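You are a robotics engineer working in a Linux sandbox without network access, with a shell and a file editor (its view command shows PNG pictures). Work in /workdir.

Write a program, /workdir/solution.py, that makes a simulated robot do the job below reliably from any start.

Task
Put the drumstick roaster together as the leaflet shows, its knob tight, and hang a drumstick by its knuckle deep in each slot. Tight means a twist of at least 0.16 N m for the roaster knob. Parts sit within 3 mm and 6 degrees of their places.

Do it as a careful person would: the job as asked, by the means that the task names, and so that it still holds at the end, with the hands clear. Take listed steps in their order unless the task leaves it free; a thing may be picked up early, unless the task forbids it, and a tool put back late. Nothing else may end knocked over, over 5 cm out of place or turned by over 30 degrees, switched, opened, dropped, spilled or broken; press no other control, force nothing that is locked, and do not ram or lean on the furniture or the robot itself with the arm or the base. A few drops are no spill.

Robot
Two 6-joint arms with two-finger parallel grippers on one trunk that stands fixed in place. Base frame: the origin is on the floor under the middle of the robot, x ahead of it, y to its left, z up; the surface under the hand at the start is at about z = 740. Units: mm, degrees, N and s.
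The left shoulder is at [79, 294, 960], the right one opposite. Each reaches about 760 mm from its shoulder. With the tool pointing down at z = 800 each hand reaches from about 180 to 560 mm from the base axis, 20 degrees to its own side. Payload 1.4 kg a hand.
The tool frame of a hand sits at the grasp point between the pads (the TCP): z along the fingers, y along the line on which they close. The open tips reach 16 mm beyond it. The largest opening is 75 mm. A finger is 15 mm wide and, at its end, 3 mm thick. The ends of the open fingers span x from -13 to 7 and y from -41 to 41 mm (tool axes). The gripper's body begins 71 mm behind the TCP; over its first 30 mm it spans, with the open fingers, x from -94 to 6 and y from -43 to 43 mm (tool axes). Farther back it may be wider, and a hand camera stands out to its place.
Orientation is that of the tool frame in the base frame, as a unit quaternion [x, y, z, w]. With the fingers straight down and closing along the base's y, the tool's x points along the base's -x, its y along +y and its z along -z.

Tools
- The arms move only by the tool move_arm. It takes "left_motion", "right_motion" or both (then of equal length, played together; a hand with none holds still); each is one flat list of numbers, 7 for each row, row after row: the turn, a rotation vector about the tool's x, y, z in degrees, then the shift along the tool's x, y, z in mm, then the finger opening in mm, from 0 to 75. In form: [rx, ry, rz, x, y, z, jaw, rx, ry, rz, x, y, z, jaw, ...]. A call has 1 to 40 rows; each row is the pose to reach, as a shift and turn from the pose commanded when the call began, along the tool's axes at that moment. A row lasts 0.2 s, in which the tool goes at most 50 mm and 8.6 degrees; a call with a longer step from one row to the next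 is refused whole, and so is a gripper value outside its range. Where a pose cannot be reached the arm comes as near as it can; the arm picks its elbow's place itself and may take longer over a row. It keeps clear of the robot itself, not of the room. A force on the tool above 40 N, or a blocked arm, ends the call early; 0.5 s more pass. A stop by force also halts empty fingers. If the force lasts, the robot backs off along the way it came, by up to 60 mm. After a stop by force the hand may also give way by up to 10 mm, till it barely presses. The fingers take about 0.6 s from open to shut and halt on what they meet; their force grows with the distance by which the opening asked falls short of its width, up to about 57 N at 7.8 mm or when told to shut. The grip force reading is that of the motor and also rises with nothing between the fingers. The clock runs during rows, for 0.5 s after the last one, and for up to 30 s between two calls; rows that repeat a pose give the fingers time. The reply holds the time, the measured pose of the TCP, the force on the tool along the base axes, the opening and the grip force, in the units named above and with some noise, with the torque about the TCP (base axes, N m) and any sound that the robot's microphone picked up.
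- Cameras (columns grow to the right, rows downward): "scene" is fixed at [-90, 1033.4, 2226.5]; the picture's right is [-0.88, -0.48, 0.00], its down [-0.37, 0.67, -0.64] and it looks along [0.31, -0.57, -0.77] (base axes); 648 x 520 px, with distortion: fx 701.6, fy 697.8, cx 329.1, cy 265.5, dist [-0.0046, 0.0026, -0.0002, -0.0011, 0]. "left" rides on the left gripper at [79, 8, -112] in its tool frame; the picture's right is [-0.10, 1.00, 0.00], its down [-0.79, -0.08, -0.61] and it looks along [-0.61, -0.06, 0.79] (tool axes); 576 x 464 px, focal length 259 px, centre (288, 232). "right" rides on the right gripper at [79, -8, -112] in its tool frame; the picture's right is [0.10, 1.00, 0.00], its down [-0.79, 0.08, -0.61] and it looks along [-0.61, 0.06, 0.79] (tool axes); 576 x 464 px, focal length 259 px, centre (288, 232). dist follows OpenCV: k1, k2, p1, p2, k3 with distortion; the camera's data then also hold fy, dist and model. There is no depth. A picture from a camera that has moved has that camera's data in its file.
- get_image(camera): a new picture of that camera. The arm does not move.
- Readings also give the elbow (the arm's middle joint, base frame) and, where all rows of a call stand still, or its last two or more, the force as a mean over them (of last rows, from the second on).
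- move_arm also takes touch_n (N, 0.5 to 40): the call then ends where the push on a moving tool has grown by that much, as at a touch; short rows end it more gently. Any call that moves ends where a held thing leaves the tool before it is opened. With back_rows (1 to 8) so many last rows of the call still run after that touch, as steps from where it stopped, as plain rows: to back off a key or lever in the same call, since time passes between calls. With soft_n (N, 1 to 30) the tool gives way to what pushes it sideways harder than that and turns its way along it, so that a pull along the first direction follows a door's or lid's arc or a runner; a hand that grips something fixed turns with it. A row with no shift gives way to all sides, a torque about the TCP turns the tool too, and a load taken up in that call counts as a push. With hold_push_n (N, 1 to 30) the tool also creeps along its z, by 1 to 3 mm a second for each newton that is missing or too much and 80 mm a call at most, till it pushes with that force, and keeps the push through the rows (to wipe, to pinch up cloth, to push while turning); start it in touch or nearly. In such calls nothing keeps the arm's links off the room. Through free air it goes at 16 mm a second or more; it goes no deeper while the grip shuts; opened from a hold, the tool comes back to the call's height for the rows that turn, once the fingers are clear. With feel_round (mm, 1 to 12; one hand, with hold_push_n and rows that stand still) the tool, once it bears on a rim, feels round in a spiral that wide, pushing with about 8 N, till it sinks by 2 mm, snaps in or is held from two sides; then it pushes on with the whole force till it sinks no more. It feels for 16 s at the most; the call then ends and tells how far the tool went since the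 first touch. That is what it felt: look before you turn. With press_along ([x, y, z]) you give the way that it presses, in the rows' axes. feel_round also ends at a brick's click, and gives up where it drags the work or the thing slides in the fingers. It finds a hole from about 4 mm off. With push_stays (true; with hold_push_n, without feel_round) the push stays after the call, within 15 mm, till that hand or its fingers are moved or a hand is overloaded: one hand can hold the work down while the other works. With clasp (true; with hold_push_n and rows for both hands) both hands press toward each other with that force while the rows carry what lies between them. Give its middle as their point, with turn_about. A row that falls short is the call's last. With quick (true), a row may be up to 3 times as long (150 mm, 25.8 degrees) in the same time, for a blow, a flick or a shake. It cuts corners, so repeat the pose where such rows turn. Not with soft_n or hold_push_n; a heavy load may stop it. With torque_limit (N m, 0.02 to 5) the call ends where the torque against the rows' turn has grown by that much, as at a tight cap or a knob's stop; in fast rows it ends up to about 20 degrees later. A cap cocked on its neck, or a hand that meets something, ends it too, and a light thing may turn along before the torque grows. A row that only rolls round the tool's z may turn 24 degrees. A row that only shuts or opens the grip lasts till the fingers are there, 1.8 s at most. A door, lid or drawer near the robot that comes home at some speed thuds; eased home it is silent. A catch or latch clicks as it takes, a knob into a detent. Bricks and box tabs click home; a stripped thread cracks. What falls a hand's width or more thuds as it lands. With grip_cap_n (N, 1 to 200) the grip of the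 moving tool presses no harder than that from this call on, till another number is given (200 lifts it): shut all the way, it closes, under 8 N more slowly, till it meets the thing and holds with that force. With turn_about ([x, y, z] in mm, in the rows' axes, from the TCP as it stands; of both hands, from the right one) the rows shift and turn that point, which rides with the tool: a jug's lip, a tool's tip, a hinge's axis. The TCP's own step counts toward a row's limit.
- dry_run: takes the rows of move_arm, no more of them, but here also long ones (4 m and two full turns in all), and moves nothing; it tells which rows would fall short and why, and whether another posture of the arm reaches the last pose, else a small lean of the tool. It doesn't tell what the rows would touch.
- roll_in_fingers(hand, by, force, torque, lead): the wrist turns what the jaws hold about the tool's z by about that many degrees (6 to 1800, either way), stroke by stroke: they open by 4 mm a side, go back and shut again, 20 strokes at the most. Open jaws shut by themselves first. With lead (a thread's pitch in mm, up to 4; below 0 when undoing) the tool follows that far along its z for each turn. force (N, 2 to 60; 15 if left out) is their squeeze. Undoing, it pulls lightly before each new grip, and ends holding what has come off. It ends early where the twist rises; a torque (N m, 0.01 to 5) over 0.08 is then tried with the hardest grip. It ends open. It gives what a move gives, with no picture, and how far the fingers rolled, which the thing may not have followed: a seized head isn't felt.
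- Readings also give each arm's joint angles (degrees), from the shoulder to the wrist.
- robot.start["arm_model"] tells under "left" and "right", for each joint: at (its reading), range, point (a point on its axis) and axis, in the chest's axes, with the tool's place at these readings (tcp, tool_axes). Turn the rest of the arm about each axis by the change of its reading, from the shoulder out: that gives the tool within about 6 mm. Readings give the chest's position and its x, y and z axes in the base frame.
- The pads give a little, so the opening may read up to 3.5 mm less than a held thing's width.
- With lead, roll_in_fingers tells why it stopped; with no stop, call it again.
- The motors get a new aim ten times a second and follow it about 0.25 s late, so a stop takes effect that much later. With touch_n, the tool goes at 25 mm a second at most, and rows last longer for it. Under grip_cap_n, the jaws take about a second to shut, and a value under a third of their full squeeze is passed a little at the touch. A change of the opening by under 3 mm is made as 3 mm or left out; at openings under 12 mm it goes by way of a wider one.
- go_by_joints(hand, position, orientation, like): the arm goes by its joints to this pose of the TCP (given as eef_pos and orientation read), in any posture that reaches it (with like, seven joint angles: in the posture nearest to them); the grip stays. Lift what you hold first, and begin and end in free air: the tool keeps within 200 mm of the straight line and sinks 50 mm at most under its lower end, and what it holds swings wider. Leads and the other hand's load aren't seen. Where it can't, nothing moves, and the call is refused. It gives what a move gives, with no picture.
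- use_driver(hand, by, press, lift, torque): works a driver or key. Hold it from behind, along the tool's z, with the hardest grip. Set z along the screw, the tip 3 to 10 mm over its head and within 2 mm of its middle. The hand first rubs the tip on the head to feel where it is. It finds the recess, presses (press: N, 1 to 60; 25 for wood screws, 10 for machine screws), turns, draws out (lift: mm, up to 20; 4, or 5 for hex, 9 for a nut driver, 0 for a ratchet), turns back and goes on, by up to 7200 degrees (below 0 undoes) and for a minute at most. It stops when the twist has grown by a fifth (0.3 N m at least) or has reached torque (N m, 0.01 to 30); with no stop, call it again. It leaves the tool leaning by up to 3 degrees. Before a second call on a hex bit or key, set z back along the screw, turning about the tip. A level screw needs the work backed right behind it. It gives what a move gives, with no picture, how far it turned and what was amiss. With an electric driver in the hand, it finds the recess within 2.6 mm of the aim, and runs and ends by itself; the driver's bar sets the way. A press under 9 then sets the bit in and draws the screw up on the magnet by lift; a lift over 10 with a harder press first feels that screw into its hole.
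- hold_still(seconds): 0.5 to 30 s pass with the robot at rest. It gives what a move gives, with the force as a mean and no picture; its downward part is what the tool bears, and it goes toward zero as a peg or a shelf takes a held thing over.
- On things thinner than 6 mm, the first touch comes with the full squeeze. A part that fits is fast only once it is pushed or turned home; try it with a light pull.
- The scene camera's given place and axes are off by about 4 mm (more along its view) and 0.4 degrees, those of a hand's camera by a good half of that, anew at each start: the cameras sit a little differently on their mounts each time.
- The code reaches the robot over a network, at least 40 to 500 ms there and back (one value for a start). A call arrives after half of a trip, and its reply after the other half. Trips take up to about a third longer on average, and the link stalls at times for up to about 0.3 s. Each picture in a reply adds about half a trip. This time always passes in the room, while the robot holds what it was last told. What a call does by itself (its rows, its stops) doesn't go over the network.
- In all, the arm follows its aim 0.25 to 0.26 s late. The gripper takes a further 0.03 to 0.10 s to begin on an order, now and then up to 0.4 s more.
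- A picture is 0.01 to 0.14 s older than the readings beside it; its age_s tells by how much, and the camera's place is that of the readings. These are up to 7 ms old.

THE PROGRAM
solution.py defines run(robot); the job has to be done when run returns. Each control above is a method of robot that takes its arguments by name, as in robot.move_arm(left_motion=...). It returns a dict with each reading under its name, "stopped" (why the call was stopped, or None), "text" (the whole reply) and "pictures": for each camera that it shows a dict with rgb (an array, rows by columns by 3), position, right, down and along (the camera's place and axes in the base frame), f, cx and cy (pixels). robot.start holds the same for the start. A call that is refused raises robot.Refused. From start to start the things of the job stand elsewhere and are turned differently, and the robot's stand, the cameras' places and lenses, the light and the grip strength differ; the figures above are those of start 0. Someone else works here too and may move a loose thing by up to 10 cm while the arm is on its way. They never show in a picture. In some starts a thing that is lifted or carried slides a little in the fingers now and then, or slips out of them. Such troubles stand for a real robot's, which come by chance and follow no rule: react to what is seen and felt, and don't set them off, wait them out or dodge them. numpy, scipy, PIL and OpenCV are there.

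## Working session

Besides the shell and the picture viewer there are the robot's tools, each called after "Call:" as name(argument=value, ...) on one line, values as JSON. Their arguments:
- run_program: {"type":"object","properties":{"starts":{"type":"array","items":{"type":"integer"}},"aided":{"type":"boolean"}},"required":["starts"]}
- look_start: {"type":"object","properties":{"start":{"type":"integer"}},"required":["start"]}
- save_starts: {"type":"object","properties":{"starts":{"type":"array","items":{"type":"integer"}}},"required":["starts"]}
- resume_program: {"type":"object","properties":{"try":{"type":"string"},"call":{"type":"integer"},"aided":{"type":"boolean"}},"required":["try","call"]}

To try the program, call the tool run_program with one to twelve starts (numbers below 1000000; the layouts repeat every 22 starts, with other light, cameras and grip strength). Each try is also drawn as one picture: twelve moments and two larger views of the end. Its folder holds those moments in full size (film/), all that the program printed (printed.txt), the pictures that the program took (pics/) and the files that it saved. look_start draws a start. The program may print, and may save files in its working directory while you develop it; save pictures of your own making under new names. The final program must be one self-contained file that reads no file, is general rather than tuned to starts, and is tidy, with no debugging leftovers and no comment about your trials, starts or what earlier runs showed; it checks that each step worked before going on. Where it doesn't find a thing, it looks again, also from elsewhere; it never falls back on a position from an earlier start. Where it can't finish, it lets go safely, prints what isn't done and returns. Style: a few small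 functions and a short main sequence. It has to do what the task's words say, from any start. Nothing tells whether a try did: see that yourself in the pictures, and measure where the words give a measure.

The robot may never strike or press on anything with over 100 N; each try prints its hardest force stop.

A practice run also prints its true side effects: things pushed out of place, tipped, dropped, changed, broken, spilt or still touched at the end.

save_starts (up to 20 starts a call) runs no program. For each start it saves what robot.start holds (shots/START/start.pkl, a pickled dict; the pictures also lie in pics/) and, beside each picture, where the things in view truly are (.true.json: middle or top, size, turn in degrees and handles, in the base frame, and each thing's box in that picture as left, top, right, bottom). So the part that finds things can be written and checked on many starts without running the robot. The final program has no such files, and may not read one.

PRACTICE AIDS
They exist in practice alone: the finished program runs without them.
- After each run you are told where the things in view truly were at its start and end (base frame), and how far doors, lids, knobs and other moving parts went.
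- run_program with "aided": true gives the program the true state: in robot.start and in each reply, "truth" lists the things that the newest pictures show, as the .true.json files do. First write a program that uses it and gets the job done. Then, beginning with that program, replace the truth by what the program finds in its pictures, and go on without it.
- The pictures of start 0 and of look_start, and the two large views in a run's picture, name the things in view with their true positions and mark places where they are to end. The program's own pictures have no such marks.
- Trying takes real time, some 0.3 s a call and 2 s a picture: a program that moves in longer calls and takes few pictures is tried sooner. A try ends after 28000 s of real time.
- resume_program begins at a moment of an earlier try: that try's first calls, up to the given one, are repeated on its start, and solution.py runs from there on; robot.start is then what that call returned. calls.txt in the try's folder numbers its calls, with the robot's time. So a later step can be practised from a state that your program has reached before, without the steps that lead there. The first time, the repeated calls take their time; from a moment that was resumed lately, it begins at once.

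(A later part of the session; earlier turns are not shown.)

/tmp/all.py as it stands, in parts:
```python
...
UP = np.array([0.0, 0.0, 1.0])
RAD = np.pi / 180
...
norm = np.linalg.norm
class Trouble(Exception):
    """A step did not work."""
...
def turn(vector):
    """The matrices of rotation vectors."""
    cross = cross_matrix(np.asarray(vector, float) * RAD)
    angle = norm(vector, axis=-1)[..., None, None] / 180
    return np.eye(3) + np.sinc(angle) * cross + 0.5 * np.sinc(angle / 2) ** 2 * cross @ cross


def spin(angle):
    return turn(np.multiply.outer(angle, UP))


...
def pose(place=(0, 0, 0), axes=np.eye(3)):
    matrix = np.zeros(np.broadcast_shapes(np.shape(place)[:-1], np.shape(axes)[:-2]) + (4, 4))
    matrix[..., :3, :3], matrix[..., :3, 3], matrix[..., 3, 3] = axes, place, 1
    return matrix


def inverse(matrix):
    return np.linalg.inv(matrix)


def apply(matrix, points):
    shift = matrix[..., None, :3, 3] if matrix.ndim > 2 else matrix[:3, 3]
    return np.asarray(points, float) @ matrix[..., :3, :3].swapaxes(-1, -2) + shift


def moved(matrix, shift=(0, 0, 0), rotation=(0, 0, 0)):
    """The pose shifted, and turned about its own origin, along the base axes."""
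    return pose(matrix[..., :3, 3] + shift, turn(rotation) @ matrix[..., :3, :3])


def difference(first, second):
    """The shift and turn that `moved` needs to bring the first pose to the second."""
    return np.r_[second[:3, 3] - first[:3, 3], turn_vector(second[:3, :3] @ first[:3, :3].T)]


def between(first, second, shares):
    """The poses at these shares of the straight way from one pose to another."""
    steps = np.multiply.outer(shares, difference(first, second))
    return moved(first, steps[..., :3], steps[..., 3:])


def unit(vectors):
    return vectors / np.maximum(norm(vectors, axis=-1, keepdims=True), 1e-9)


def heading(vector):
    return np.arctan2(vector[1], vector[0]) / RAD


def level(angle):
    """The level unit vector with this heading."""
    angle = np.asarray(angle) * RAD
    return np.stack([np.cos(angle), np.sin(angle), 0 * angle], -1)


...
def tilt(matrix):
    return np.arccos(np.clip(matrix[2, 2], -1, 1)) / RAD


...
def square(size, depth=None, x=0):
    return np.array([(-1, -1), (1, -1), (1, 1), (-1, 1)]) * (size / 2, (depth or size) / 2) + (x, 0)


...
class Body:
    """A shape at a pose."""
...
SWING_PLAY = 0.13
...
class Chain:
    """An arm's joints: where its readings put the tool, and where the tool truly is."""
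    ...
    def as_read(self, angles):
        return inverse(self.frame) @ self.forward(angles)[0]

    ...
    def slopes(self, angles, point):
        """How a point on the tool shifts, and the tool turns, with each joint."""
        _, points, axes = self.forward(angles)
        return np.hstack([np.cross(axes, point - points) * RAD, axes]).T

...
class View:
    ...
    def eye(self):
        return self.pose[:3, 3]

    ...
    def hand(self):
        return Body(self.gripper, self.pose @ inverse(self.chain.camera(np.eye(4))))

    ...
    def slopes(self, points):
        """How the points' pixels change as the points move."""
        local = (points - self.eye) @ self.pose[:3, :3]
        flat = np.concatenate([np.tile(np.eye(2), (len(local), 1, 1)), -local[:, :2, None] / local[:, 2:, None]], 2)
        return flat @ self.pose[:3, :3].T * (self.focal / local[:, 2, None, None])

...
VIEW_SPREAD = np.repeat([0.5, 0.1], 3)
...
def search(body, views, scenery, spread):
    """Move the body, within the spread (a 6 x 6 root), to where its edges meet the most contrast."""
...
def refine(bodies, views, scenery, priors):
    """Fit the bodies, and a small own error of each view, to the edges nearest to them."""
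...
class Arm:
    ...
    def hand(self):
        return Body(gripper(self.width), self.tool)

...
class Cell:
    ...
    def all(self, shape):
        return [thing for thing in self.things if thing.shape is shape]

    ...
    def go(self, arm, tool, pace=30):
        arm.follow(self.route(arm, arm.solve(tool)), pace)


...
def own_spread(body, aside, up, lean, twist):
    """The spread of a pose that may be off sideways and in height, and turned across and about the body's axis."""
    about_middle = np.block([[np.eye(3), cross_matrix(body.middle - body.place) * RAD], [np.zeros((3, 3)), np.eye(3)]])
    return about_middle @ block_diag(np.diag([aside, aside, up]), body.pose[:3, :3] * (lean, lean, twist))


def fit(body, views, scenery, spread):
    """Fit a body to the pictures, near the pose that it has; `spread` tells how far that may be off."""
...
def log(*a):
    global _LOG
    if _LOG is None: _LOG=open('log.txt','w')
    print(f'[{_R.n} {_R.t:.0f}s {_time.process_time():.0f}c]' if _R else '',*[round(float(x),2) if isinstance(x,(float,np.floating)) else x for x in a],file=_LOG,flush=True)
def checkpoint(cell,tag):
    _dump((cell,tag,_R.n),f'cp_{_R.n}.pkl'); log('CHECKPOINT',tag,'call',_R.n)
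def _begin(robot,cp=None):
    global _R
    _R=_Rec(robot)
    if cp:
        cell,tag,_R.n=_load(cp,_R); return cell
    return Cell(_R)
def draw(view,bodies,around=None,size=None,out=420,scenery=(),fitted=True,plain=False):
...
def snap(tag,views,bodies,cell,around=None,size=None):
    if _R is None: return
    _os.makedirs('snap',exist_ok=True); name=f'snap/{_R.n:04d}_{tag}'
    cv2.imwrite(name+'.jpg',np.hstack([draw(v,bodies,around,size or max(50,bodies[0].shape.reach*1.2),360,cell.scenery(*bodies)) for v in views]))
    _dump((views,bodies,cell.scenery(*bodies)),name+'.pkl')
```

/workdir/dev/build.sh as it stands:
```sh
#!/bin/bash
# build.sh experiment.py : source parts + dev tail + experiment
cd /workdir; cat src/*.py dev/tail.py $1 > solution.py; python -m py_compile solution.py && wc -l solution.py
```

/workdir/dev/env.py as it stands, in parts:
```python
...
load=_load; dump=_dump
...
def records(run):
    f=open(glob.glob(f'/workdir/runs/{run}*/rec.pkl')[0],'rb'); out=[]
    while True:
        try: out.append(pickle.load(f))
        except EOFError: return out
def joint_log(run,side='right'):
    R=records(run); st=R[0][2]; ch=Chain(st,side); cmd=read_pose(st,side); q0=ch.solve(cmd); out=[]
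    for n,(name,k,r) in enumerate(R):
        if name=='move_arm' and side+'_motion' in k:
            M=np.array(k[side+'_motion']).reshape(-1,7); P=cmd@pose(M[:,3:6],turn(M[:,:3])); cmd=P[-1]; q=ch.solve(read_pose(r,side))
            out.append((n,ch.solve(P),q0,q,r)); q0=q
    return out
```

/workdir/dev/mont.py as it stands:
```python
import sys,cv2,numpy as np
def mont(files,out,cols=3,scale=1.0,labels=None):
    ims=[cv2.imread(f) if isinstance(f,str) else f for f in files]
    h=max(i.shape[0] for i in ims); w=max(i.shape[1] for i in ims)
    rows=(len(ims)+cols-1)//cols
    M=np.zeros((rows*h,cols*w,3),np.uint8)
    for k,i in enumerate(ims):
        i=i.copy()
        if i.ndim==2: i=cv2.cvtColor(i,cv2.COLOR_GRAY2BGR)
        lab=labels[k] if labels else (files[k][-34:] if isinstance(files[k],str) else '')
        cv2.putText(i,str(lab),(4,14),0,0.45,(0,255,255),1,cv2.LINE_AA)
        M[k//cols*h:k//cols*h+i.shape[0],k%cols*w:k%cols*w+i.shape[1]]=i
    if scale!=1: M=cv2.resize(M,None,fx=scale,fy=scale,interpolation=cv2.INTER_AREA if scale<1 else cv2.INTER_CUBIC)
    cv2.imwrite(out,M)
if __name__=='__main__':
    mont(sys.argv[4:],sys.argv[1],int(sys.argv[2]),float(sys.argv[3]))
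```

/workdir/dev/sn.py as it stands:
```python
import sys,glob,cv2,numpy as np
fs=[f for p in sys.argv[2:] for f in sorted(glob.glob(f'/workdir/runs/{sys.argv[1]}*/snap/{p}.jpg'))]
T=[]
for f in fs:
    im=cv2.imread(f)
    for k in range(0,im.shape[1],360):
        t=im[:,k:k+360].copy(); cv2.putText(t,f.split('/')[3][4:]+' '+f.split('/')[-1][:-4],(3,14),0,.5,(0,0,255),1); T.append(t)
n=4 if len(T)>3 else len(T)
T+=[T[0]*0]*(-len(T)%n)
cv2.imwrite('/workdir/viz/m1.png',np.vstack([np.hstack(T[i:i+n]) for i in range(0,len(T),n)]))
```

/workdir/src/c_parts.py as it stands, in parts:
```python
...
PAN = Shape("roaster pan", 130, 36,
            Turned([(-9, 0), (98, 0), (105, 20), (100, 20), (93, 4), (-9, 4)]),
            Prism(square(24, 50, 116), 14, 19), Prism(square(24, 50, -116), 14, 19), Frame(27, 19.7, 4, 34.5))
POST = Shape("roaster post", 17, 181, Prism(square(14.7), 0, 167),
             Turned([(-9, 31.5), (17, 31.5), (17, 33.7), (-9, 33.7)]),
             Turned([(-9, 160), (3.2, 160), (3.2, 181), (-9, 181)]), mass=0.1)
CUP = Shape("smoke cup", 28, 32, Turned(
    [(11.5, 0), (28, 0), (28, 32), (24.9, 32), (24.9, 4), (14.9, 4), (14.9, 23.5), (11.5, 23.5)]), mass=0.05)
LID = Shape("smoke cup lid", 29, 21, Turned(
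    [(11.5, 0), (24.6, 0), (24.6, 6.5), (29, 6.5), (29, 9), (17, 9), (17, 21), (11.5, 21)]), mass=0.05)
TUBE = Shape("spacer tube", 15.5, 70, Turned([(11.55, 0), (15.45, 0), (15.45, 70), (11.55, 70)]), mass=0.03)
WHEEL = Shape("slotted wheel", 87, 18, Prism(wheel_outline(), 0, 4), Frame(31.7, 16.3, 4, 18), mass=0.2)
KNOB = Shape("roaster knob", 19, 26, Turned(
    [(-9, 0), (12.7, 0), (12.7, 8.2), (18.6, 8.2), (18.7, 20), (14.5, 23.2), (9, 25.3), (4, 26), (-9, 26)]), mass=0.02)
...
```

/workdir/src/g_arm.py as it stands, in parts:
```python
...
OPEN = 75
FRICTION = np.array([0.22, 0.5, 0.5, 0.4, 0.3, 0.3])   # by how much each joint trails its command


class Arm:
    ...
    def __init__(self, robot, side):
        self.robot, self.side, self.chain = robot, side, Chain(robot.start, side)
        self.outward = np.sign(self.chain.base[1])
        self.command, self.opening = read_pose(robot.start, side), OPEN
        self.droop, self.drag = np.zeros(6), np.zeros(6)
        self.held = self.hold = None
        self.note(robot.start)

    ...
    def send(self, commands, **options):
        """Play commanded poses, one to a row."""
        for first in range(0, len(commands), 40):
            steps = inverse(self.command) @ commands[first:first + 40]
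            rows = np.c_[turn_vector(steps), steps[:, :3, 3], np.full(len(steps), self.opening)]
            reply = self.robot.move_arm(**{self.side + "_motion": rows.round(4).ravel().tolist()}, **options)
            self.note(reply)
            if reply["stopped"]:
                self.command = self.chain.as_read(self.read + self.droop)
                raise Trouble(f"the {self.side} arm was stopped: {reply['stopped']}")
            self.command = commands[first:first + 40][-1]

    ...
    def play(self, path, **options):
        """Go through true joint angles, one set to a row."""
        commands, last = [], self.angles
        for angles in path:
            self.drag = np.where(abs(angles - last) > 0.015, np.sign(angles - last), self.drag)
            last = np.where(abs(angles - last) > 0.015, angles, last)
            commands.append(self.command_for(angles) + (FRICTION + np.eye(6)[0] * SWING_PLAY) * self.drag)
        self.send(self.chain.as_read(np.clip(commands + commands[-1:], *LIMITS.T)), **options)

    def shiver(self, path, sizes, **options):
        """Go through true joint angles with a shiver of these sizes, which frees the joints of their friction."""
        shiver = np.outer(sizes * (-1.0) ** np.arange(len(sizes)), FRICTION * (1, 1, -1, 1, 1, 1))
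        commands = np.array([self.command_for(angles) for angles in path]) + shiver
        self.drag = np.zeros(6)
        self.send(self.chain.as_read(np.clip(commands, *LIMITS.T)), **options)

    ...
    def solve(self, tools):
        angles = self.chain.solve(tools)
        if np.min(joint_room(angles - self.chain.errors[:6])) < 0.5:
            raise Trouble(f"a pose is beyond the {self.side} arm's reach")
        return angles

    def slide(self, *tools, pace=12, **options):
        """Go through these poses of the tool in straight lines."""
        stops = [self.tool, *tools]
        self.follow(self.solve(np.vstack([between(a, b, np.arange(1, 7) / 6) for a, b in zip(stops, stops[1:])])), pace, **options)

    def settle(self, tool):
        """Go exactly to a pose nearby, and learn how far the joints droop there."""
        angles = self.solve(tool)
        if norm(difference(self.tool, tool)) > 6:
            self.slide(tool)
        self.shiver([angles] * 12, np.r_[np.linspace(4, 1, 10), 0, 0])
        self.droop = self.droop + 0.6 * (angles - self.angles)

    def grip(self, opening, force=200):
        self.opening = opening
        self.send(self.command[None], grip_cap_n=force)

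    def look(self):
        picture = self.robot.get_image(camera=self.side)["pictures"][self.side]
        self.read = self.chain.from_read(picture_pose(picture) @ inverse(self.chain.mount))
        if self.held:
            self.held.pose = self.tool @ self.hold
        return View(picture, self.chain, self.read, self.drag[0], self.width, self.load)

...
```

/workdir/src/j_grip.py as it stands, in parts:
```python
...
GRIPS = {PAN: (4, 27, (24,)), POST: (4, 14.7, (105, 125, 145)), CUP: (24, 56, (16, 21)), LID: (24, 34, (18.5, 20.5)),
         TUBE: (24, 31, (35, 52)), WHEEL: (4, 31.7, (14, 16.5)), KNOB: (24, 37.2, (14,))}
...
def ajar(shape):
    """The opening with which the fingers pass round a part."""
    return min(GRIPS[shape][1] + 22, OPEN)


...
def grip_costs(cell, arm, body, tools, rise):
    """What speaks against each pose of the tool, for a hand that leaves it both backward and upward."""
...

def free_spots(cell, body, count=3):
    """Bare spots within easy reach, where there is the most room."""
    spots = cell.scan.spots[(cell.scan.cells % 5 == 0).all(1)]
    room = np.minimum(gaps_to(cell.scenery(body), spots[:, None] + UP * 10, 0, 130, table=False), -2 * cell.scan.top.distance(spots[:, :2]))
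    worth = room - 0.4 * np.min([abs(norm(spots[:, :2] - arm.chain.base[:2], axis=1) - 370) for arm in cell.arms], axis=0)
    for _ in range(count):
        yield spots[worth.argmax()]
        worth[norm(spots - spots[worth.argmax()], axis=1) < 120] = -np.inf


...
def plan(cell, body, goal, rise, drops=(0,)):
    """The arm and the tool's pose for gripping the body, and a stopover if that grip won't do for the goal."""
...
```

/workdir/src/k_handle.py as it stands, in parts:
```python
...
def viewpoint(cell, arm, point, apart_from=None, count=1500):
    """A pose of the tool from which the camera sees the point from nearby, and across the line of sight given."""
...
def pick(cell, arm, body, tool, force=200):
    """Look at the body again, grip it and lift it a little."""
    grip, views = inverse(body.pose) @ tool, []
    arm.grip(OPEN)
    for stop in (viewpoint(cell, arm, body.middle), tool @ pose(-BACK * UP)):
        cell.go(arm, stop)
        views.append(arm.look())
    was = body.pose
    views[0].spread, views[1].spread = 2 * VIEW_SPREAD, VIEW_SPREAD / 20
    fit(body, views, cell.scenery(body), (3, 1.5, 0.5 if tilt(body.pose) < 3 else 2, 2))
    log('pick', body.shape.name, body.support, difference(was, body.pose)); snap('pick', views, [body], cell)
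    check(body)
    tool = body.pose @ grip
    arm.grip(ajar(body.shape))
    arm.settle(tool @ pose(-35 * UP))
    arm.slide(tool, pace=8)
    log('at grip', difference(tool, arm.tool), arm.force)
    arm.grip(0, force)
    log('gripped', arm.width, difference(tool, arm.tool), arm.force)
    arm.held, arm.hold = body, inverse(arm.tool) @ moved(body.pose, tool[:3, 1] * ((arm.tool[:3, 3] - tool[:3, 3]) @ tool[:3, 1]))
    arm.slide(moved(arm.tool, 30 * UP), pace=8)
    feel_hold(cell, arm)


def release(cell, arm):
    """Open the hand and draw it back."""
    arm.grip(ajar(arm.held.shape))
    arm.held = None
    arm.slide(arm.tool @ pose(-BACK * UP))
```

```bash
cd /workdir/dev; cat > t16.py <<'E'
from env import *
for run in ('013','014_start4','016_start0'):
    ch=Chain(records(run)[0][2],'right'); X=[];Y=[]
    for n,C,q0,q,r in joint_log(run):
        T=ch.as_read(q); J=ch.slopes(q,T[:3,3]); J[:3]/=RAD*1000
        X.append(q-C[-1]); Y.append(J.T@np.r_[r['right_wrist_force'],r['right_torque']])
    X,Y=np.array(X),np.array(Y); k=(X*Y).sum(0)/(X*X).sum(0); print(run,k,np.std(Y-k*X,0),np.std(Y,0))
    if run=='013': print(np.c_[X,Y][-11:])
E
python t16.py
```

```text
013 [0.4  0.49 0.69 0.28 0.12 0.04] [0.19 0.94 0.64 0.36 0.08 0.05] [0.2  1.07 0.85 0.49 0.1  0.05]
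[[-0.01 -0.11  0.72 -0.38 -0.08  0.02  0.27 -0.11 -0.18 -0.12  0.06  0.03]
 [ 0.22 -0.34 -0.08  0.52 -0.53  0.31 -0.13  0.57  0.77  0.51 -0.04 -0.  ]
 [ 0.16 -0.24 -0.26  0.36 -0.53  0.94  0.22 -0.88 -0.14  0.28 -0.02  0.24]
 [ 0.14  2.87  2.7  -2.5  -0.26  0.3  -0.02  5.3   3.11  0.3   0.03  0.03]
 [-0.27  3.05  0.2  -3.51  0.58  1.19 -0.24  0.63 -1.32 -1.51  0.19 -0.01]
 [-0.3   2.54 -0.13 -3.35  1.17  1.15 -0.33  0.17 -1.09 -1.09  0.1   0.04]
 [ 0.02  1.76  0.93 -2.77  0.53 -0.02  0.19 -0.86 -1.51 -0.95  0.21 -0.02]
 [ 0.14  0.45 -0.2  -1.06  1.07  0.27  0.3  -0.33 -1.02 -0.6   0.23  0.05]
 [ 0.2   0.47 -0.21 -0.59  0.5   0.3   0.23 -0.31 -0.53 -0.34  0.12 -0.  ]
 [ 0.17  0.68  0.85 -0.69 -0.07  0.36 -0.06  0.22  0.12 -0.02 -0.01  0.  ]
 [ 0.1   0.56 -0.24 -0.22  0.47 -0.3  -0.08 -0.03 -0.49 -0.45 -0.04 -0.04]]
014_start4 [ 0.21 -0.14  0.53 -0.4   0.04  0.06] [0.31 0.39 0.58 0.45 0.1  0.04] [0.32 0.4  0.64 0.47 0.1  0.04]
016_start0 [-0.32 -0.09  0.71 -0.34  0.07  0.01] [0.19 0.26 0.44 0.38 0.08 0.03] [0.19 0.27 0.51 0.39 0.08 0.03]
```

```bash
cd /workdir; python - <<'E'
s=open('src/g_arm.py').read()
s=s.replace('''FRICTION = np.array([0.22, 0.5, 0.5, 0.4, 0.3, 0.3])   # by how much each joint trails its command
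''','''FRICTION = np.array([0.2, 0.8, 0.6, 0.42, 0.32, 0.27])   # by how much a joint must be overcommanded to start it
DROOP = np.array([0, -0.08, -0.22, 0.08, 0.08, 0])
''')
s=s.replace("self.droop, self.drag = np.zeros(6), np.zeros(6)","self.droop, self.drag = DROOP, np.zeros(6)")
s=s.replace("(FRICTION + np.eye(6)[0] * SWING_PLAY) * self.drag","(0.6 * FRICTION + np.eye(6)[0] * SWING_PLAY) * self.drag")
s=s.replace('''        """Play commanded poses, one to a row."""
''','''        """Play commanded poses, one to a row, or to more rows where the step is too long."""
        pairs = list(zip([self.command, *commands], commands))
        counts = [int(max(norm(difference(*pair).reshape(2, 3), axis=1) / (49, 8.4))) + 1 for pair in pairs]
        commands = np.vstack([between(*pair, np.arange(1, count + 1) / count) for pair, count in zip(pairs, counts)])
''')
s=s.replace("self.command = self.chain.as_read(self.read + self.droop)","self.command = self.chain.as_read(self.read)")
a=s.index("    def settle("); b=s.index("    def grip(")
s=s[:a]+'''    def settle(self, tool, size=4, within=(1, 2), tries=3):
        """Go to a pose nearby, till the tool is within so much of it sideways and in height."""
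        angles, sizes = self.solve(tool), np.r_[np.geomspace(size, 1, int(2.3 * size)), 0]
        if norm(difference(self.tool, tool)) > 7:
            self.slide(tool)
        for _ in range(tries):
            self.shiver([angles] * len(sizes), sizes)
            gap = difference(self.tool, tool)
            if norm(gap[:2]) < within[0] and abs(gap[2]) < within[1]:
                break
            self.droop = self.droop + 0.75 * (angles - self.angles)

'''+s[b:]
open('src/g_arm.py','w').write(s)
s=open('src/c_parts.py').read()
s=s.replace("square(24, 50, 116)","square(24, 42, 116)").replace("square(24, 50, -116)","square(24, 42, -116)")
open('src/c_parts.py','w').write(s)
s=open('src/j_grip.py').read()
s=s.replace("return min(GRIPS[shape][1] + 22, OPEN)","return min(GRIPS[shape][1] + (16 if shape is LID else 22), OPEN)")
s=s.replace('''def free_spots(''','''def best_way(cell, arm, goal, rise, drops=(0,)):
    """The pose, as good as the goal or right above it, to which the arm can best bring what it holds."""
    ways = GRIPS[arm.held.shape][0]
    poses = np.array([moved(goal @ pose(axes=spin(np.arange(ways) * 360 / ways)), drop * UP) for drop in drops])
    drop = np.array(drops)[:, None]
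    costs = grip_costs(cell, arm, arm.held, poses @ inverse(arm.hold), (rise - drop)[..., None]) + drop / 25
    if costs.min() == np.inf:
        raise Trouble(f"the {arm.held.shape.name} can't be brought to its place as it is held")
    return poses.reshape(-1, 4, 4)[costs.argmin()]


def free_spots(''')
open('src/j_grip.py','w').write(s)
s=open('src/k_handle.py').read()
s=s.replace('''    arm.settle(tool @ pose(-35 * UP))
    arm.slide(tool, pace=8)
''','''    arm.settle(tool @ pose(-30 * UP), within=(2, 3))
    arm.settle(tool, size=2.4, within=(2, 2), tries=2)
''')
s=s.replace('''    arm.held = None
''','''    arm.held, arm.droop = None, DROOP
''')
open('src/k_handle.py','w').write(s)
E
cat > src/l_build.py <<'E'
# ---------------------------------------------------------------- putting the roaster together

# For each part: the part that it goes in or on, and its height in that one's frame when it
# is over it, when it enters, and when it is home.
SEATS = {POST: (PAN, 36, 35, 4), CUP: (POST, 181, 167, 33.7), LID: (POST, 181, 167, 59.2),
         TUBE: (POST, 181, 167, 80.2), WHEEL: (POST, 181, 167, 150.2), KNOB: (POST, 181, 181, 168.2)}
DROPS = (0, 10, 20, 30, 40, 50)


def look_with_both(cell, arm, bodies, spreads):
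    """Fit these bodies to a picture from each hand; the other arm's camera is the fixed one."""
    views, other = [arm.look(), cell.other(arm).look()], cell.other(arm)
    scenery, priors = cell.scenery(*bodies) + [arm.hand, other.hand], [(b.pose, s) for b, s in zip(bodies, spreads)]
    views[0].spread, views[1].spread = 3 * VIEW_SPREAD, VIEW_SPREAD / 10
    for body, spread in zip(bodies, spreads):
        search(body, views, scenery + bodies, spread)
    refine(bodies, views, scenery, priors)
    log('both', [(b.shape.name[-5:], round(float(b.support), 2), b.shown) for b in bodies], *[difference(p[0], b.pose) for p, b in zip(priors, bodies)], 'view', difference(views[0].pose, views[0].fitted))
    snap('both', views, bodies, cell, None, 80)
    if arm.held:
        arm.hold = inverse(arm.tool) @ arm.held.pose


def base_spread(base):
    return np.diag([1.5, 1.5, 1, 0.5, 0.5, 2] if base.shape is POST else [1.5, 1.5, 1, 0.2, 0.2, 1])


def work_down(arm, start, end, radius):
    """Lower the tool with a shiver, circling ever wider, so that what it holds finds its way."""
    count = int(norm(difference(start, end)[:3]) / 1.2) + 1
    shares = np.linspace(0, 1, count)
    tools = moved(between(start, end, shares), level(40 * np.arange(count)) * radius * shares[:, None])
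    arm.shiver(arm.solve(np.vstack([tools, [end] * 3])), np.r_[np.full(count, 2.2), 1.7, 1.2, 0])


def fit_part(cell, shape):
    """Bring a part to its seat."""
    below, over, enters, home = SEATS[shape]
    part, base = cell.all(shape)[0], cell.all(below)[0]
    goal, rise, drops = base.pose @ pose(home * UP), over + 20 - home, DROPS if shape in (CUP, LID, TUBE) else (0,)
    arm, tool, stopover = plan(cell, part, goal, rise, drops)
    log('PLAN', shape.name, arm.side, plan.cost, 'pitch', np.degrees(np.arccos(-tool[2, 2])) * np.sign(-tool[2, 0]), stopover)
    pick(cell, arm, part, tool)
    seat = inverse(base.pose) @ best_way(cell, arm, goal, rise, drops)
    log('drop', seat[2, 3] - home)

    def tool_at(height):
        return base.pose @ pose(height * UP, seat[:3, :3]) @ inverse(arm.hold)

    mouth, hover = apply(base.pose, enters * UP), tool_at(over + 20)
    back = unit((arm.chain.base - mouth) * (1, 1, 0))
    cell.go(arm, moved(hover, back * (shape.radius + 15)))
    cell.go(cell.other(arm), viewpoint(cell, cell.other(arm), mouth, (hover @ arm.chain.mount)[:3, 3] - mouth))
    look_with_both(cell, arm, [part, base], [own_spread(part, 2, 2, 1.5, 1), base_spread(base)])
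    arm.settle(tool_at(over + 14), within=(2, 3))
    look_with_both(cell, arm, [part, base], [own_spread(part, 1, 1, 1, 1), base_spread(base) / 2])
    arm.settle(tool_at(enters + 8))
    log('hover', difference(tool_at(enters + 8), arm.tool), 'droop', arm.droop)
    checkpoint(cell, 'hover ' + shape.name)
    work_down(arm, tool_at(enters + 8), tool_at(enters - 14), 2)
    log('entered', difference(tool_at(enters - 14), arm.tool), arm.force)
    arm.slide(tool_at(seat[2, 3] - 2), pace=8)
    log('down', difference(tool_at(seat[2, 3]), arm.tool), arm.force)
    release(cell, arm)
    part.pose = base.pose @ pose(home * UP, seat[:3, :3])
    look_with_both(cell, arm, [part, base], [own_spread(part, 1, 4, 1.5, 2), base_spread(base)])
    log('SEAT', difference(base.pose @ pose(home * UP, seat[:3, :3]), part.pose))
    checkpoint(cell, 'done ' + shape.name)


E
cat > dev/x1.py <<'E'
def show(cell):
    for b in cell.things: log('  ',b.shape.name,b.place,tilt(b.pose),heading(b.pose[:,0]),b.support)
def run(robot):
    cell=_begin(robot,'/workdir/runs/013_start13/cp_36.pkl')
    for a in cell.arms: a.droop=DROOP
    for sh in (POST,CUP,LID,TUBE,WHEEL): fit_part(cell,sh)
E
dev/build.sh dev/x1.py
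```

```text
1505 solution.py
```

Call:
resume_program(try="013_start13", call=36)

```text
start 13: the program ran to its end; ended at 410 s after 169 calls; force stops 0; side effects: none; picture: runs/017_start13/film.png
truly, at the start (base frame, mm): roaster pan middle [546.0, -181.0, 758.0], turned 95.0 degrees; roaster post middle [465.0, -395.0, 830.0], turned -106.0 degrees; smoke cup middle [388.0, -429.0, 756.0], turned 2.0 degrees; smoke cup lid middle [427.0, -539.0, 750.0], turned 2.0 degrees; spacer tube middle [416.0, -628.0, 775.0], turned -100.0 degrees; slotted wheel middle [606.0, -425.0, 761.0], turned -87.0 degrees; chicken drumstick middle [451.0, 260.0, 762.0], turned 144.0 degrees; chicken drumstick middle [516.0, 244.0, 762.0], turned -33.0 degrees; chicken drumstick middle [581.0, 228.0, 762.0], turned 140.0 degrees; chicken drumstick middle [646.0, 211.0, 762.0], turned -33.0 degrees; chicken drumstick middle [416.0, 122.0, 762.0], turned 145.0 degrees; chicken drumstick middle [481.0, 106.0, 762.0], turned -39.0 degrees; chicken drumstick middle [546.0, 90.0, 762.0], turned 148.0 degrees; chicken drumstick middle [611.0, 74.0, 762.0], turned -37.0 degrees; roaster knob middle [512.0, -649.0, 753.0], turned 142.0 degrees; post holder middle [620.0, -570.0, 759.0], turned -90.0 degrees
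truly, at the end (base frame, mm): roaster pan middle [545.0, -180.0, 758.0], turned 95.0 degrees; roaster post middle [404.0, -198.0, 762.0], turned -104.0 degrees; smoke cup middle [584.0, -238.0, 772.0], turned 51.0 degrees; smoke cup lid middle [510.0, -218.0, 755.0], turned 97.0 degrees; spacer tube middle [601.0, -170.0, 760.0], turned -63.0 degrees; slotted wheel middle [541.0, -168.0, 787.0], turned -85.0 degrees; chicken drumstick middle [451.0, 260.0, 762.0], turned 144.0 degrees; chicken drumstick middle [516.0, 244.0, 762.0], turned -33.0 degrees; chicken drumstick middle [581.0, 228.0, 762.0], turned 140.0 degrees; chicken drumstick middle [416.0, 122.0, 762.0], turned 145.0 degrees; chicken drumstick middle [481.0, 106.0, 762.0], turned -39.0 degrees; chicken drumstick middle [546.0, 90.0, 762.0], turned 148.0 degrees; chicken drumstick middle [611.0, 74.0, 762.0], turned -37.0 degrees; roaster knob middle [512.0, -649.0, 753.0], turned 142.0 degrees; wheel rest middle [606.0, -425.0, 746.0], turned -87.0 degrees; sheet pan middle [531.0, 167.0, 746.0], turned -104.0 degrees
```

```bash
cd /workdir; cat runs/017*/log.txt
```

```text
[36 69s 1c] PLAN roaster post right 0.96 pitch 29.81 None
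[41 77s 1c] pick roaster post 0.61 [-0.3   0.35  0.22  0.01  0.16 -1.  ]
[46 88s 1c] at grip [ 0.18 -0.51  1.63 -0.03 -0.02 -0.2 ] [ 1.6 -0.2 -0.2]
[47 89s 1c] gripped 15.5 [ 1.09 -0.01  1.52 -0.03 -0.02 -0.2 ] [-1.1 -0.2  0.5]
[49 91s 2c] hold roaster post 0.31 [-7.85  2.31 -0.78  1.72  4.    0.37] 14.4
[49 91s 2c] drop -0.0
[53 101s 2c] both [(' post', 0.4, 423), ('r pan', 0.64, 1075)] [-8.08 -5.69  0.06 -3.16  1.63  0.84] [-0.72 -1.12  0.59  0.18 -0.01 -1.32] view [ 0.45 -1.31  0.26 -0.04  0.1   0.02]
[59 112s 3c] both [(' post', 0.43, 363), ('r pan', 0.6, 1024)] [-2.59  3.36 -0.49  1.72  1.03  0.39] [ 0.21 -0.12 -0.2   0.01 -0.    0.12] view [ 0.32 -0.97 -0.36 -0.05  0.11 -0.04]
[62 122s 3c] hover [ 1.53 -0.38 -0.5  -0.1  -0.19  0.05] droop [ 0.01 -0.6  -0.43 -1.15 -0.13  0.03]
[62 122s 3c] CHECKPOINT hover roaster post call 62
[63 127s 3c] entered [ 3.13  0.9   8.95 -0.   -1.16 -0.17] [-1.5 -0.4 -0.9]
[64 129s 3c] down [13.74  1.37 23.59  0.45 -4.38 -0.17] [-1.4 -0.3  5.4]
[68 133s 3c] both [(' post', 0.19, 354), ('r pan', 0.61, 940)] [ 5.34  0.72  1.9   0.29 -2.54  0.  ] [ 0.49  0.45  0.13  0.03 -0.03 -0.02] view [ 0.8  -1.04 -0.31  0.    0.04 -0.04]
[68 133s 3c] SEAT [ 4.86  0.27  1.77  0.26 -2.52  0.02]
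[68 133s 4c] CHECKPOINT done roaster post call 68
[68 133s 5c] PLAN smoke cup right 3.2 pitch -30.1 None
[73 147s 5c] pick smoke cup 0.7 [-0.88 -0.28  0.3  -0.21  0.46  0.  ]
[80 163s 5c] at grip [ 0.38  0.73 -0.2  -0.09 -0.06 -0.05] [-0.4  1.3 -0.3]
[81 164s 5c] gripped 55.1 [ 0.78  0.62 -0.2  -0.17 -0.14 -0.02] [0.1 0.1 0.6]
[83 166s 5c] hold smoke cup 0.62 [0.62 1.25 0.41 0.04 0.73 0.  ] 55.1
[83 166s 5c] drop 19.99
[87 174s 6c] both [('e cup', 0.67, 550), (' post', 0.18, 221)] [-0.19  0.83  2.74  0.53 -0.35  0.02] [-2.37 -1.65  0.68  0.26 -0.53  0.04] view [-0.24  0.16  2.12  0.15  0.01  0.03]
[92 182s 6c] both [('e cup', 0.66, 598), (' post', 0.27, 309)] [ 0.07 -1.25 -0.56  0.66 -0.01  0.03] [ 0.32  0.84 -0.   -0.05  0.1   0.26] view [-0.03 -0.22  1.2  -0.36  0.07 -0.04]
[95 191s 6c] hover [ 0.76  0.36 -1.86 -0.07  0.2   0.  ] droop [ 0.01  0.08 -0.89  0.03  0.53 -0.18]
[95 191s 6c] CHECKPOINT hover smoke cup call 95
[96 196s 6c] entered [ 1.46 -0.12 -2.   -0.07  0.2   0.  ] [-0.4 -0.8 -0.2]
[97 200s 7c] down [ 0.61 -0.41  0.08 -0.05 -0.32  0.24] [-0.3 -0.2  0.7]
[101 204s 7c] both [('e cup', 0.26, 419), (' post', 0.23, 388)] [-0.82 -0.86  3.48  0.34  0.03  0.02] [0.46 0.66 0.26 0.51 0.49 1.35] view [-0.16  1.   -0.37 -0.07 -0.2  -0.02]
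[101 204s 7c] SEAT [-1.58 -1.19  3.21 -0.17 -0.45 -1.33]
[101 204s 7c] CHECKPOINT done smoke cup call 101
[101 204s 8c] PLAN smoke cup lid right 3.05 pitch -29.93 None
[106 217s 8c] pick smoke cup lid 0.74 [-0.6   1.61  0.18  0.03  0.13 -0.  ]
[111 228s 8c] at grip [ 0.72  0.85  0.72 -0.05  0.04  0.09] [ 1.2 -0.6 -1.2]
[112 229s 8c] gripped 32.9 [ 0.01  0.47  0.31 -0.16  0.23  0.06] [ 1.7 -0.1 -0.6]
[114 231s 8c] hold smoke cup lid 0.71 [-0.67 -0.47  0.28 -0.37  0.83  0.01] 32.9
[114 231s 8c] drop 9.99
[118 238s 9c] both [('p lid', 0.64, 345), (' post', 0.19, 267)] [-0.24 -0.85  1.18 -0.33  0.09 -0.  ] [ 1.77  0.91  0.12 -0.33  0.49 -0.08] view [-0.21 -0.75  0.59 -0.1   0.08 -0.01]
[124 249s 9c] both [('p lid', 0.6, 379), (' post', 0.31, 235)] [ 0.54  0.67  0.23  0.17 -0.21 -0.  ] [-0.17 -0.23 -0.08 -0.01  0.03 -0.44] view [-0.02 -0.52  0.78  0.09 -0.12  0.04]
[128 254s 10c] hover [ 2.18 -8.72 13.47  0.23  0.42 -2.22] droop [ 11.83  -2.82  10.21 -15.04  -0.7  -11.17]
[128 254s 10c] CHECKPOINT hover smoke cup lid call 128
[129 255s 10c] entered [ 1.66 -8.95 35.46  0.23  0.42 -2.22] [-1.  -1.2 -1. ]
[130 257s 10c] down [ -1.05 -13.94  88.41  -0.12   2.54  -2.83] [3.2 1.2 0.3]
[134 260s 10c] both [('p lid', 0.3, 190), (' post', 0.24, 184)] [-0.24  0.4  -1.93  0.04 -0.42 -0.  ] [-0.13 -0.15 -0.35  0.06  0.02 -0.21] view [ 0.4  -0.21 -0.09 -0.06 -0.09 -0.02]
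[134 260s 10c] SEAT [-0.12  0.6  -1.58 -0.01 -0.44  0.21]
[134 260s 10c] CHECKPOINT done smoke cup lid call 134
[134 260s 11c] PLAN spacer tube right 1.47 pitch 30.13 None
[139 273s 12c] pick spacer tube 0.74 [ 1.13 -0.09  0.32 -0.15  0.01 -0.  ]
[147 292s 12c] at grip [ 0.79  0.88 -0.8  -0.12  0.01  0.13] [0.7 0.4 0.3]
[148 293s 12c] gripped 30.0 [ 0.37  0.58 -0.8   0.01 -0.04  0.05] [-0.1  1.3  0. ]
[150 295s 12c] hold spacer tube 0.72 [-0.2   0.12 -0.07  0.09  0.43  0.  ] 30.0
[150 295s 12c] drop 0.0
[154 303s 12c] both [(' tube', 0.71, 259), (' post', 0.24, 236)] [-1.94 -0.13  1.   -0.14  0.61  0.01] [ 1.51  0.58 -0.22 -0.14  0.36  0.24] view [-1.28 -0.09  1.   -0.01 -0.01  0.01]
[159 312s 13c] both [(' tube', 0.73, 259), (' post', 0.22, 269)] [-0.   -0.54 -0.34 -0.13 -0.03 -0.  ] [ 0.05  0.26 -0.05 -0.05 -0.01  0.  ] view [-1.27 -0.4   0.72 -0.11 -0.   -0.02]
[163 322s 13c] hover [-0.76 -0.18  1.28  0.15 -0.17 -0.22] droop [ 9.29  1.1  -1.43 -0.8  -0.28 -1.34]
[163 322s 13c] CHECKPOINT hover spacer tube call 163
[164 328s 13c] entered [-0.5   1.36 -1.08  0.15  0.19  0.14] [-0.7 -0.7 -0.4]
[165 331s 13c] down [-0.34  0.71  0.88  0.13 -0.5  -0.12] [ 0.4 -0.7  0.2]
[169 335s 13c] both [(' tube', 0.2, 190), (' post', 0.36, 144)] [ -0.48   0.83 -12.05   0.8   -0.1   -0.02] [-1.2  -1.25  0.65  0.35 -0.28  0.71] view [-0.36 -0.11 -0.72 -0.09  0.07  0.  ]
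[169 335s 13c] SEAT [  1.09   2.59 -12.69   0.45   0.18  -0.73]
[169 335s 14c] CHECKPOINT done spacer tube call 169
[169 335s 14c] PLAN slotted wheel right 1.63 pitch 29.65 None
[174 343s 14c] pick slotted wheel 0.78 [ 0.65 -0.65 -0.44  0.24  0.39 -0.03]
[182 363s 14c] at grip [-0.53  0.33 -1.7   0.27  0.13 -0.11] [-0.6  0.2 -0.9]
[183 365s 14c] gripped 31.8 [-0.43  0.12 -1.5   0.27  0.13 -0.11] [ 0.7 -0.6  0.2]
[185 367s 14c] hold slotted wheel 0.72 [ 1.44  0.07 -0.14 -0.07  0.02  0.01] 31.8
[185 367s 14c] drop 0.0
[189 375s 16c] both [('wheel', 0.72, 1164), (' post', 0.36, 68)] [ 0.94 -0.54 -0.49 -0.11  0.19 -0.1 ] [-1.86  0.02  0.43 -0.01 -0.61 -0.27] view [ 1.08 -0.28 -0.11 -0.08  0.11 -0.05]
[195 388s 17c] both [('wheel', 0.69, 1259), (' post', 0.33, 58)] [-0.26  0.15 -0.47  0.1  -0.13  0.03] [-0.15 -0.03  0.04  0.01 -0.06 -0.05] view [ 0.63 -0.32 -0.82  0.03 -0.02 -0.04]
[199 399s 17c] hover [-1.02 -0.66  0.62  0.15 -0.01 -0.15] droop [ 9.32  0.46 -2.83 -2.52 -0.28 -1.47]
[199 399s 17c] CHECKPOINT hover slotted wheel call 199
[200 404s 17c] entered [ 2.59  1.22  0.22 -0.15 -0.05  0.12] [ 1.7  0.3 -4.1]
[201 405s 17c] down [ 0.38  0.16 -3.04 -0.07  0.2  -0.08] [ 1.7  0.8 -4.4]
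[205 409s 18c] both [('wheel', 0.21, 1052), (' post', 0.3, 56)] [-0.8  -0.17  2.44  2.1   1.04  2.24] [ 0.24 -0.02  0.28  0.    0.08 -0.  ] view [-0.45  1.19  0.16  0.09  0.    0.1 ]
[205 409s 18c] SEAT [-1.26 -0.14  2.15  2.1   0.95  2.24]
[205 409s 18c] CHECKPOINT done slotted wheel call 205
```

```bash
cd /workdir; python dev/sn.py 017 '004*' '005*' '006*' '0083*' '0087*'
```

```text
(no output)
```

View /workdir/viz/m1.png

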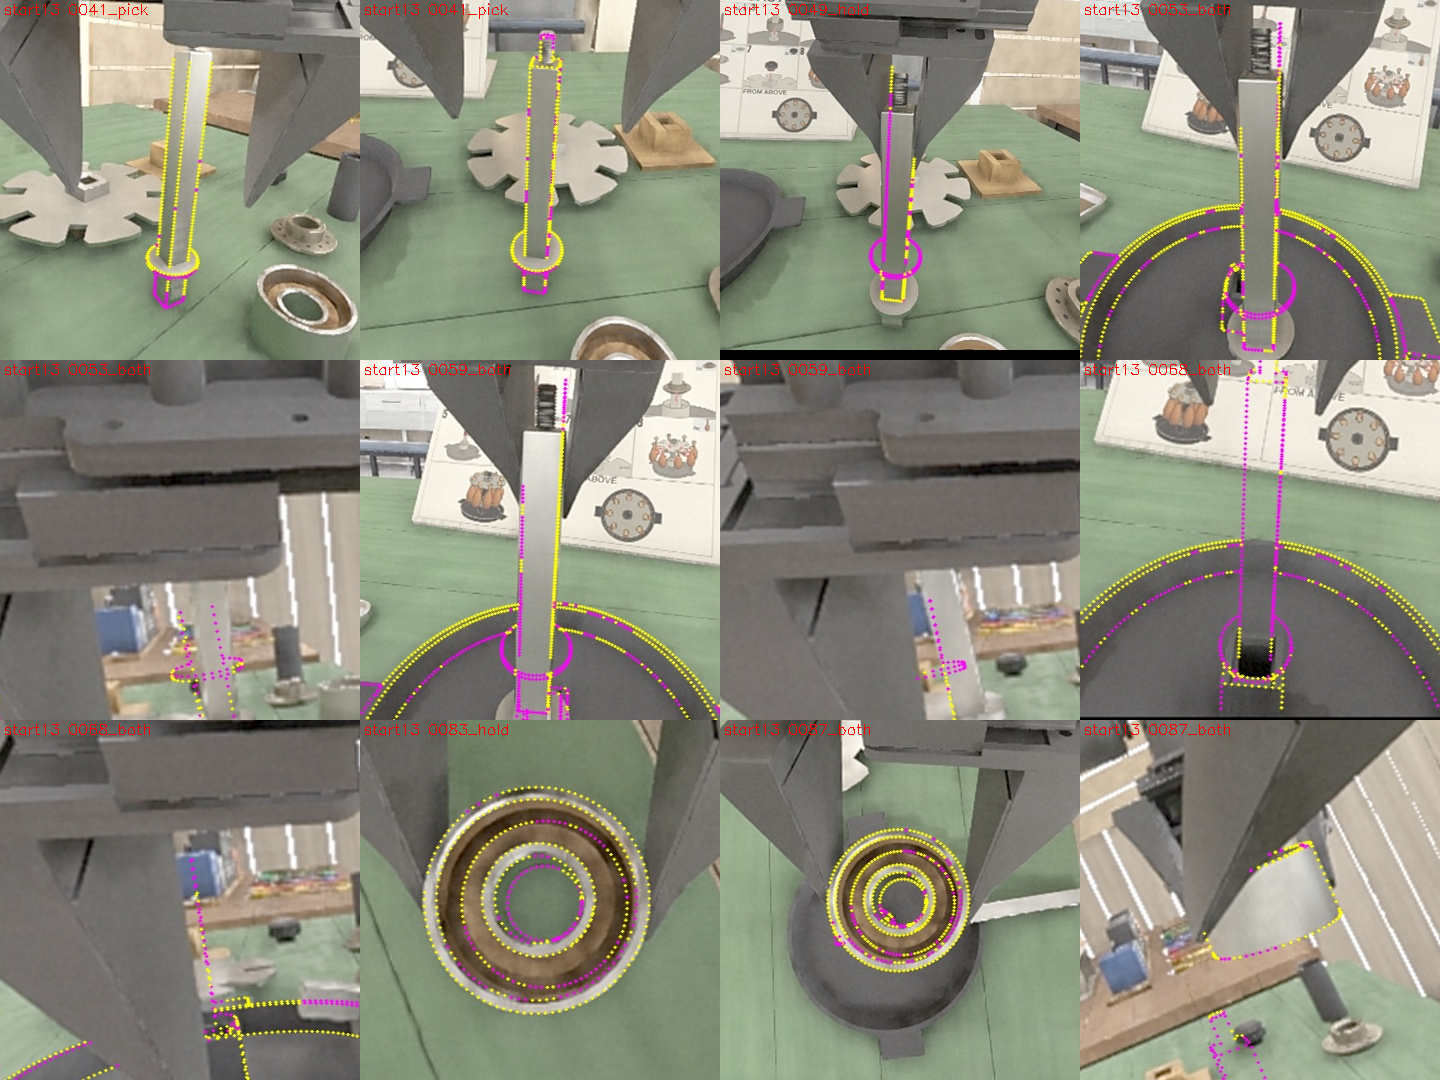

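```bash
cd /workdir/dev; cat > t16.py <<'E'
from env import *
R=records('017')
for n,(name,k,r) in enumerate(R):
    if name=='move_arm' and 'right_motion' in k and (n+36 in range(45,51) or n+36 in (80,81,82,83,111,112,113,147,148,149,182,183,184)): print(n+36,r['time'],len(k['right_motion'])//7,k['right_motion'][-1],r['right_grip_width'],r['right_gripper_force'],r['right_eef_pos'],r['right_wrist_force'],r['text'].split('\n')[0][:80])
views,bodies,sc=load('/workdir/runs/017_start13/snap/0041_pick.pkl'); P=bodies[0].pose
views,bodies,sc=load('/workdir/runs/017_start13/snap/0049_hold.pkl')
for dz in (0,5,10,15,20):
    b=Body(POST,moved(P,UP*dz)); fit(b,views,sc,(2,3,1,1)); print(dz,difference(P,b.pose),b.support)
E
python t16.py
```

```text
45 85.6 6 36.7 37.0 0.0 [461.2, -394.1, 846.9] [-1.2, 0.7, 0.3] time: 85.6
46 87.6 6 36.7 37.0 0.1 [462.1, -393.6, 848.4] [1.6, -0.2, -0.2] time: 87.6
47 88.8 1 0.0 15.5 54.7 [463.0, -393.1, 848.3] [-1.1, -0.2, 0.5] time: 88.8
48 91.0 7 0.0 14.4 55.0 [460.8, -392.8, 875.9] [-0.9, 0.3, -2.7] time: 91.0
50 94.5 11 0.0 14.4 54.5 [508.7, -191.5, 903.7] [-1.7, -0.6, -1.5] time: 94.5
80 162.6 6 75.0 75.1 0.0 [386.3, -429.1, 766.4] [-0.4, 1.3, -0.3] time: 162.6
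81 164.3 1 0.0 55.1 55.1 [386.7, -429.2, 766.4] [0.1, 0.1, 0.6] time: 164.3
82 166.4 7 0.0 55.1 54.8 [386.4, -428.8, 793.2] [0.2, 0.4, -1.5] time: 166.4
111 227.5 6 50.0 50.0 0.0 [428.1, -533.4, 768.2] [1.2, -0.6, -1.2] time: 227.5
112 229.1 1 0.0 32.9 55.1 [427.4, -533.8, 767.8] [1.7, -0.1, -0.6] time: 229.1
113 231.3 7 0.0 32.9 55.3 [425.2, -534.0, 795.0] [2.4, -0.2, -1.6] time: 231.3
147 291.8 6 53.0 52.9 0.1 [415.9, -624.1, 796.0] [0.7, 0.4, 0.3] time: 291.8
148 293.0 1 0.0 30.0 55.1 [415.5, -624.4, 796.0] [-0.1, 1.3, 0.0] time: 293.0
149 295.2 7 0.0 30.0 55.3 [413.2, -621.6, 820.0] [1.4, -1.4, -2.8] time: 295.2
182 362.9 6 53.7 54.0 0.1 [600.9, -424.6, 772.9] [-0.6, 0.2, -0.9] time: 362.9
183 364.6 1 0.0 31.8 54.5 [601.0, -424.8, 773.1] [0.7, -0.6, 0.2] time: 364.6
184 366.8 7 0.0 31.8 55.1 [585.9, -421.1, 779.4] [0.1, 0.0, -6.0] time: 366.8
0 [-2.48 -0.43 -6.37 -0.61  0.37 -0.07] 0.3761381606621959
5 [ 1.16  0.02  5.09  0.61 -0.05  0.1 ] 0.2917690291499586
10 [ 0.33  0.02  6.37  0.17 -0.5   0.07] 0.2970217671734281
15 [ 0.28 -0.13 12.2   0.32 -0.14  0.09] 0.281847426904489
20 [ 1.38 -0.53 21.33  0.35 -0.14  0.24] 0.2561405833189187
```

```bash
cd /workdir/dev; cat > t16.py <<'E'
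from env import *
R=records('017')
seen=set()
for n,(name,k,r) in enumerate(R):
    if name=='move_arm':
        extra=[l for l in r['text'].split('\n') if not l.startswith(('time','left','right','chest'))]
        if extra: print(n+36,extra)
        if 118<n+36<131: print(n+36,[x for x in k if 'motion' in x],r['time'],r['right_joint angles'],r['right_eef_pos'],r['left_eef_pos'],r['right_wrist_force'])
views,bodies,sc=load('/workdir/runs/017_start13/snap/0041_pick.pkl'); P=bodies[0].pose
views,bodies,sc=load('/workdir/runs/017_start13/snap/0049_hold.pkl'); out=[]
h=views[0].hand.pose
for dz in (0,10,20,30):
  for a in (-20,-10,0,10,20):
    G=pose(h[:3,3],turn(h[:3,1]*a))@pose(-h[:3,3])
    b=Body(POST,G@moved(P,UP*dz)); fit(b,views,sc,(2,4,3,1)); out.append((b.support,dz,a,difference(P,b.pose),b))
out.sort(key=lambda o:-o[0])
for o in out[:3]: print(o[:4])
cv2.imwrite('/workdir/viz/m1.png',draw(views[0],[out[0][4]],out=700))
E
python t16.py
```

```text
119 ['right_motion'] 242.2 [18.5, 40.0, 0.0, 64.1, 73.9, 118.3, -93.8] [526.0, -268.4, 961.4] [593.3, -18.7, 965.5] [1.0, 0.9, -0.4]
120 ['right_motion'] 244.9 [18.6, 39.9, 0.0, 65.1, 73.1, 118.3, -93.7] [524.9, -267.9, 958.0] [593.4, -18.5, 965.5] [1.1, 1.1, 0.8]
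121 ['right_motion'] 247.9 [25.1, 43.3, 0.0, 57.3, 73.6, 118.8, -99.3] [544.9, -203.6, 969.5] [593.5, -18.6, 965.7] [0.7, 1.7, 0.8]
122 ['right_motion'] 248.8 [26.2, 44.5, 0.0, 56.7, 73.4, 118.5, -99.3] [545.1, -192.4, 961.6] [593.5, -18.6, 965.7] [-1.2, -1.8, -0.8]
125 ['right_motion'] 251.0 [26.4, 44.5, 0.0, 56.7, 73.4, 118.5, -99.3] [545.0, -191.0, 961.1] [593.5, -18.5, 965.6] [-1.3, -0.7, -0.6]
126 ['right_motion'] 251.9 [26.4, 44.5, 0.0, 56.7, 73.4, 118.5, -99.3] [545.0, -191.0, 961.1] [593.5, -18.4, 965.6] [-1.0, -1.0, -0.6]
127 ['right_motion'] 252.9 [26.4, 44.5, 0.0, 56.7, 73.4, 118.5, -99.3] [545.0, -190.9, 961.1] [593.5, -18.4, 965.6] [-1.6, -1.1, -0.5]
128 ['right_motion'] 253.8 [26.4, 44.5, 0.0, 56.7, 73.4, 118.5, -99.3] [545.0, -190.9, 961.1] [593.5, -18.4, 965.6] [-1.5, -0.8, -0.3]
129 ['right_motion'] 254.8 [26.4, 44.6, 0.0, 56.7, 73.4, 118.5, -99.3] [545.0, -190.8, 961.1] [593.5, -18.4, 965.6] [-1.0, -1.2, -1.0]
130 ['right_motion'] 257.4 [26.0, 46.6, 0.0, 59.6, 70.6, 118.0, -99.1] [544.2, -193.3, 930.4] [593.5, -18.3, 965.5] [3.2, 1.2, 0.3]
(np.float64(0.49415523771616937), 0, 10, array([-16.64,   3.58,  -0.86,   0.4 ,   3.58,  -0.22]))
(np.float64(0.4175826501226119), 10, 10, array([-18.1 ,   4.35,  -2.09,   1.67,   6.66,  -0.08]))
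(np.float64(0.38357903182838426), 0, 0, array([-2.94, -0.35, -6.38, -0.63,  0.32, -0.1 ]))
```

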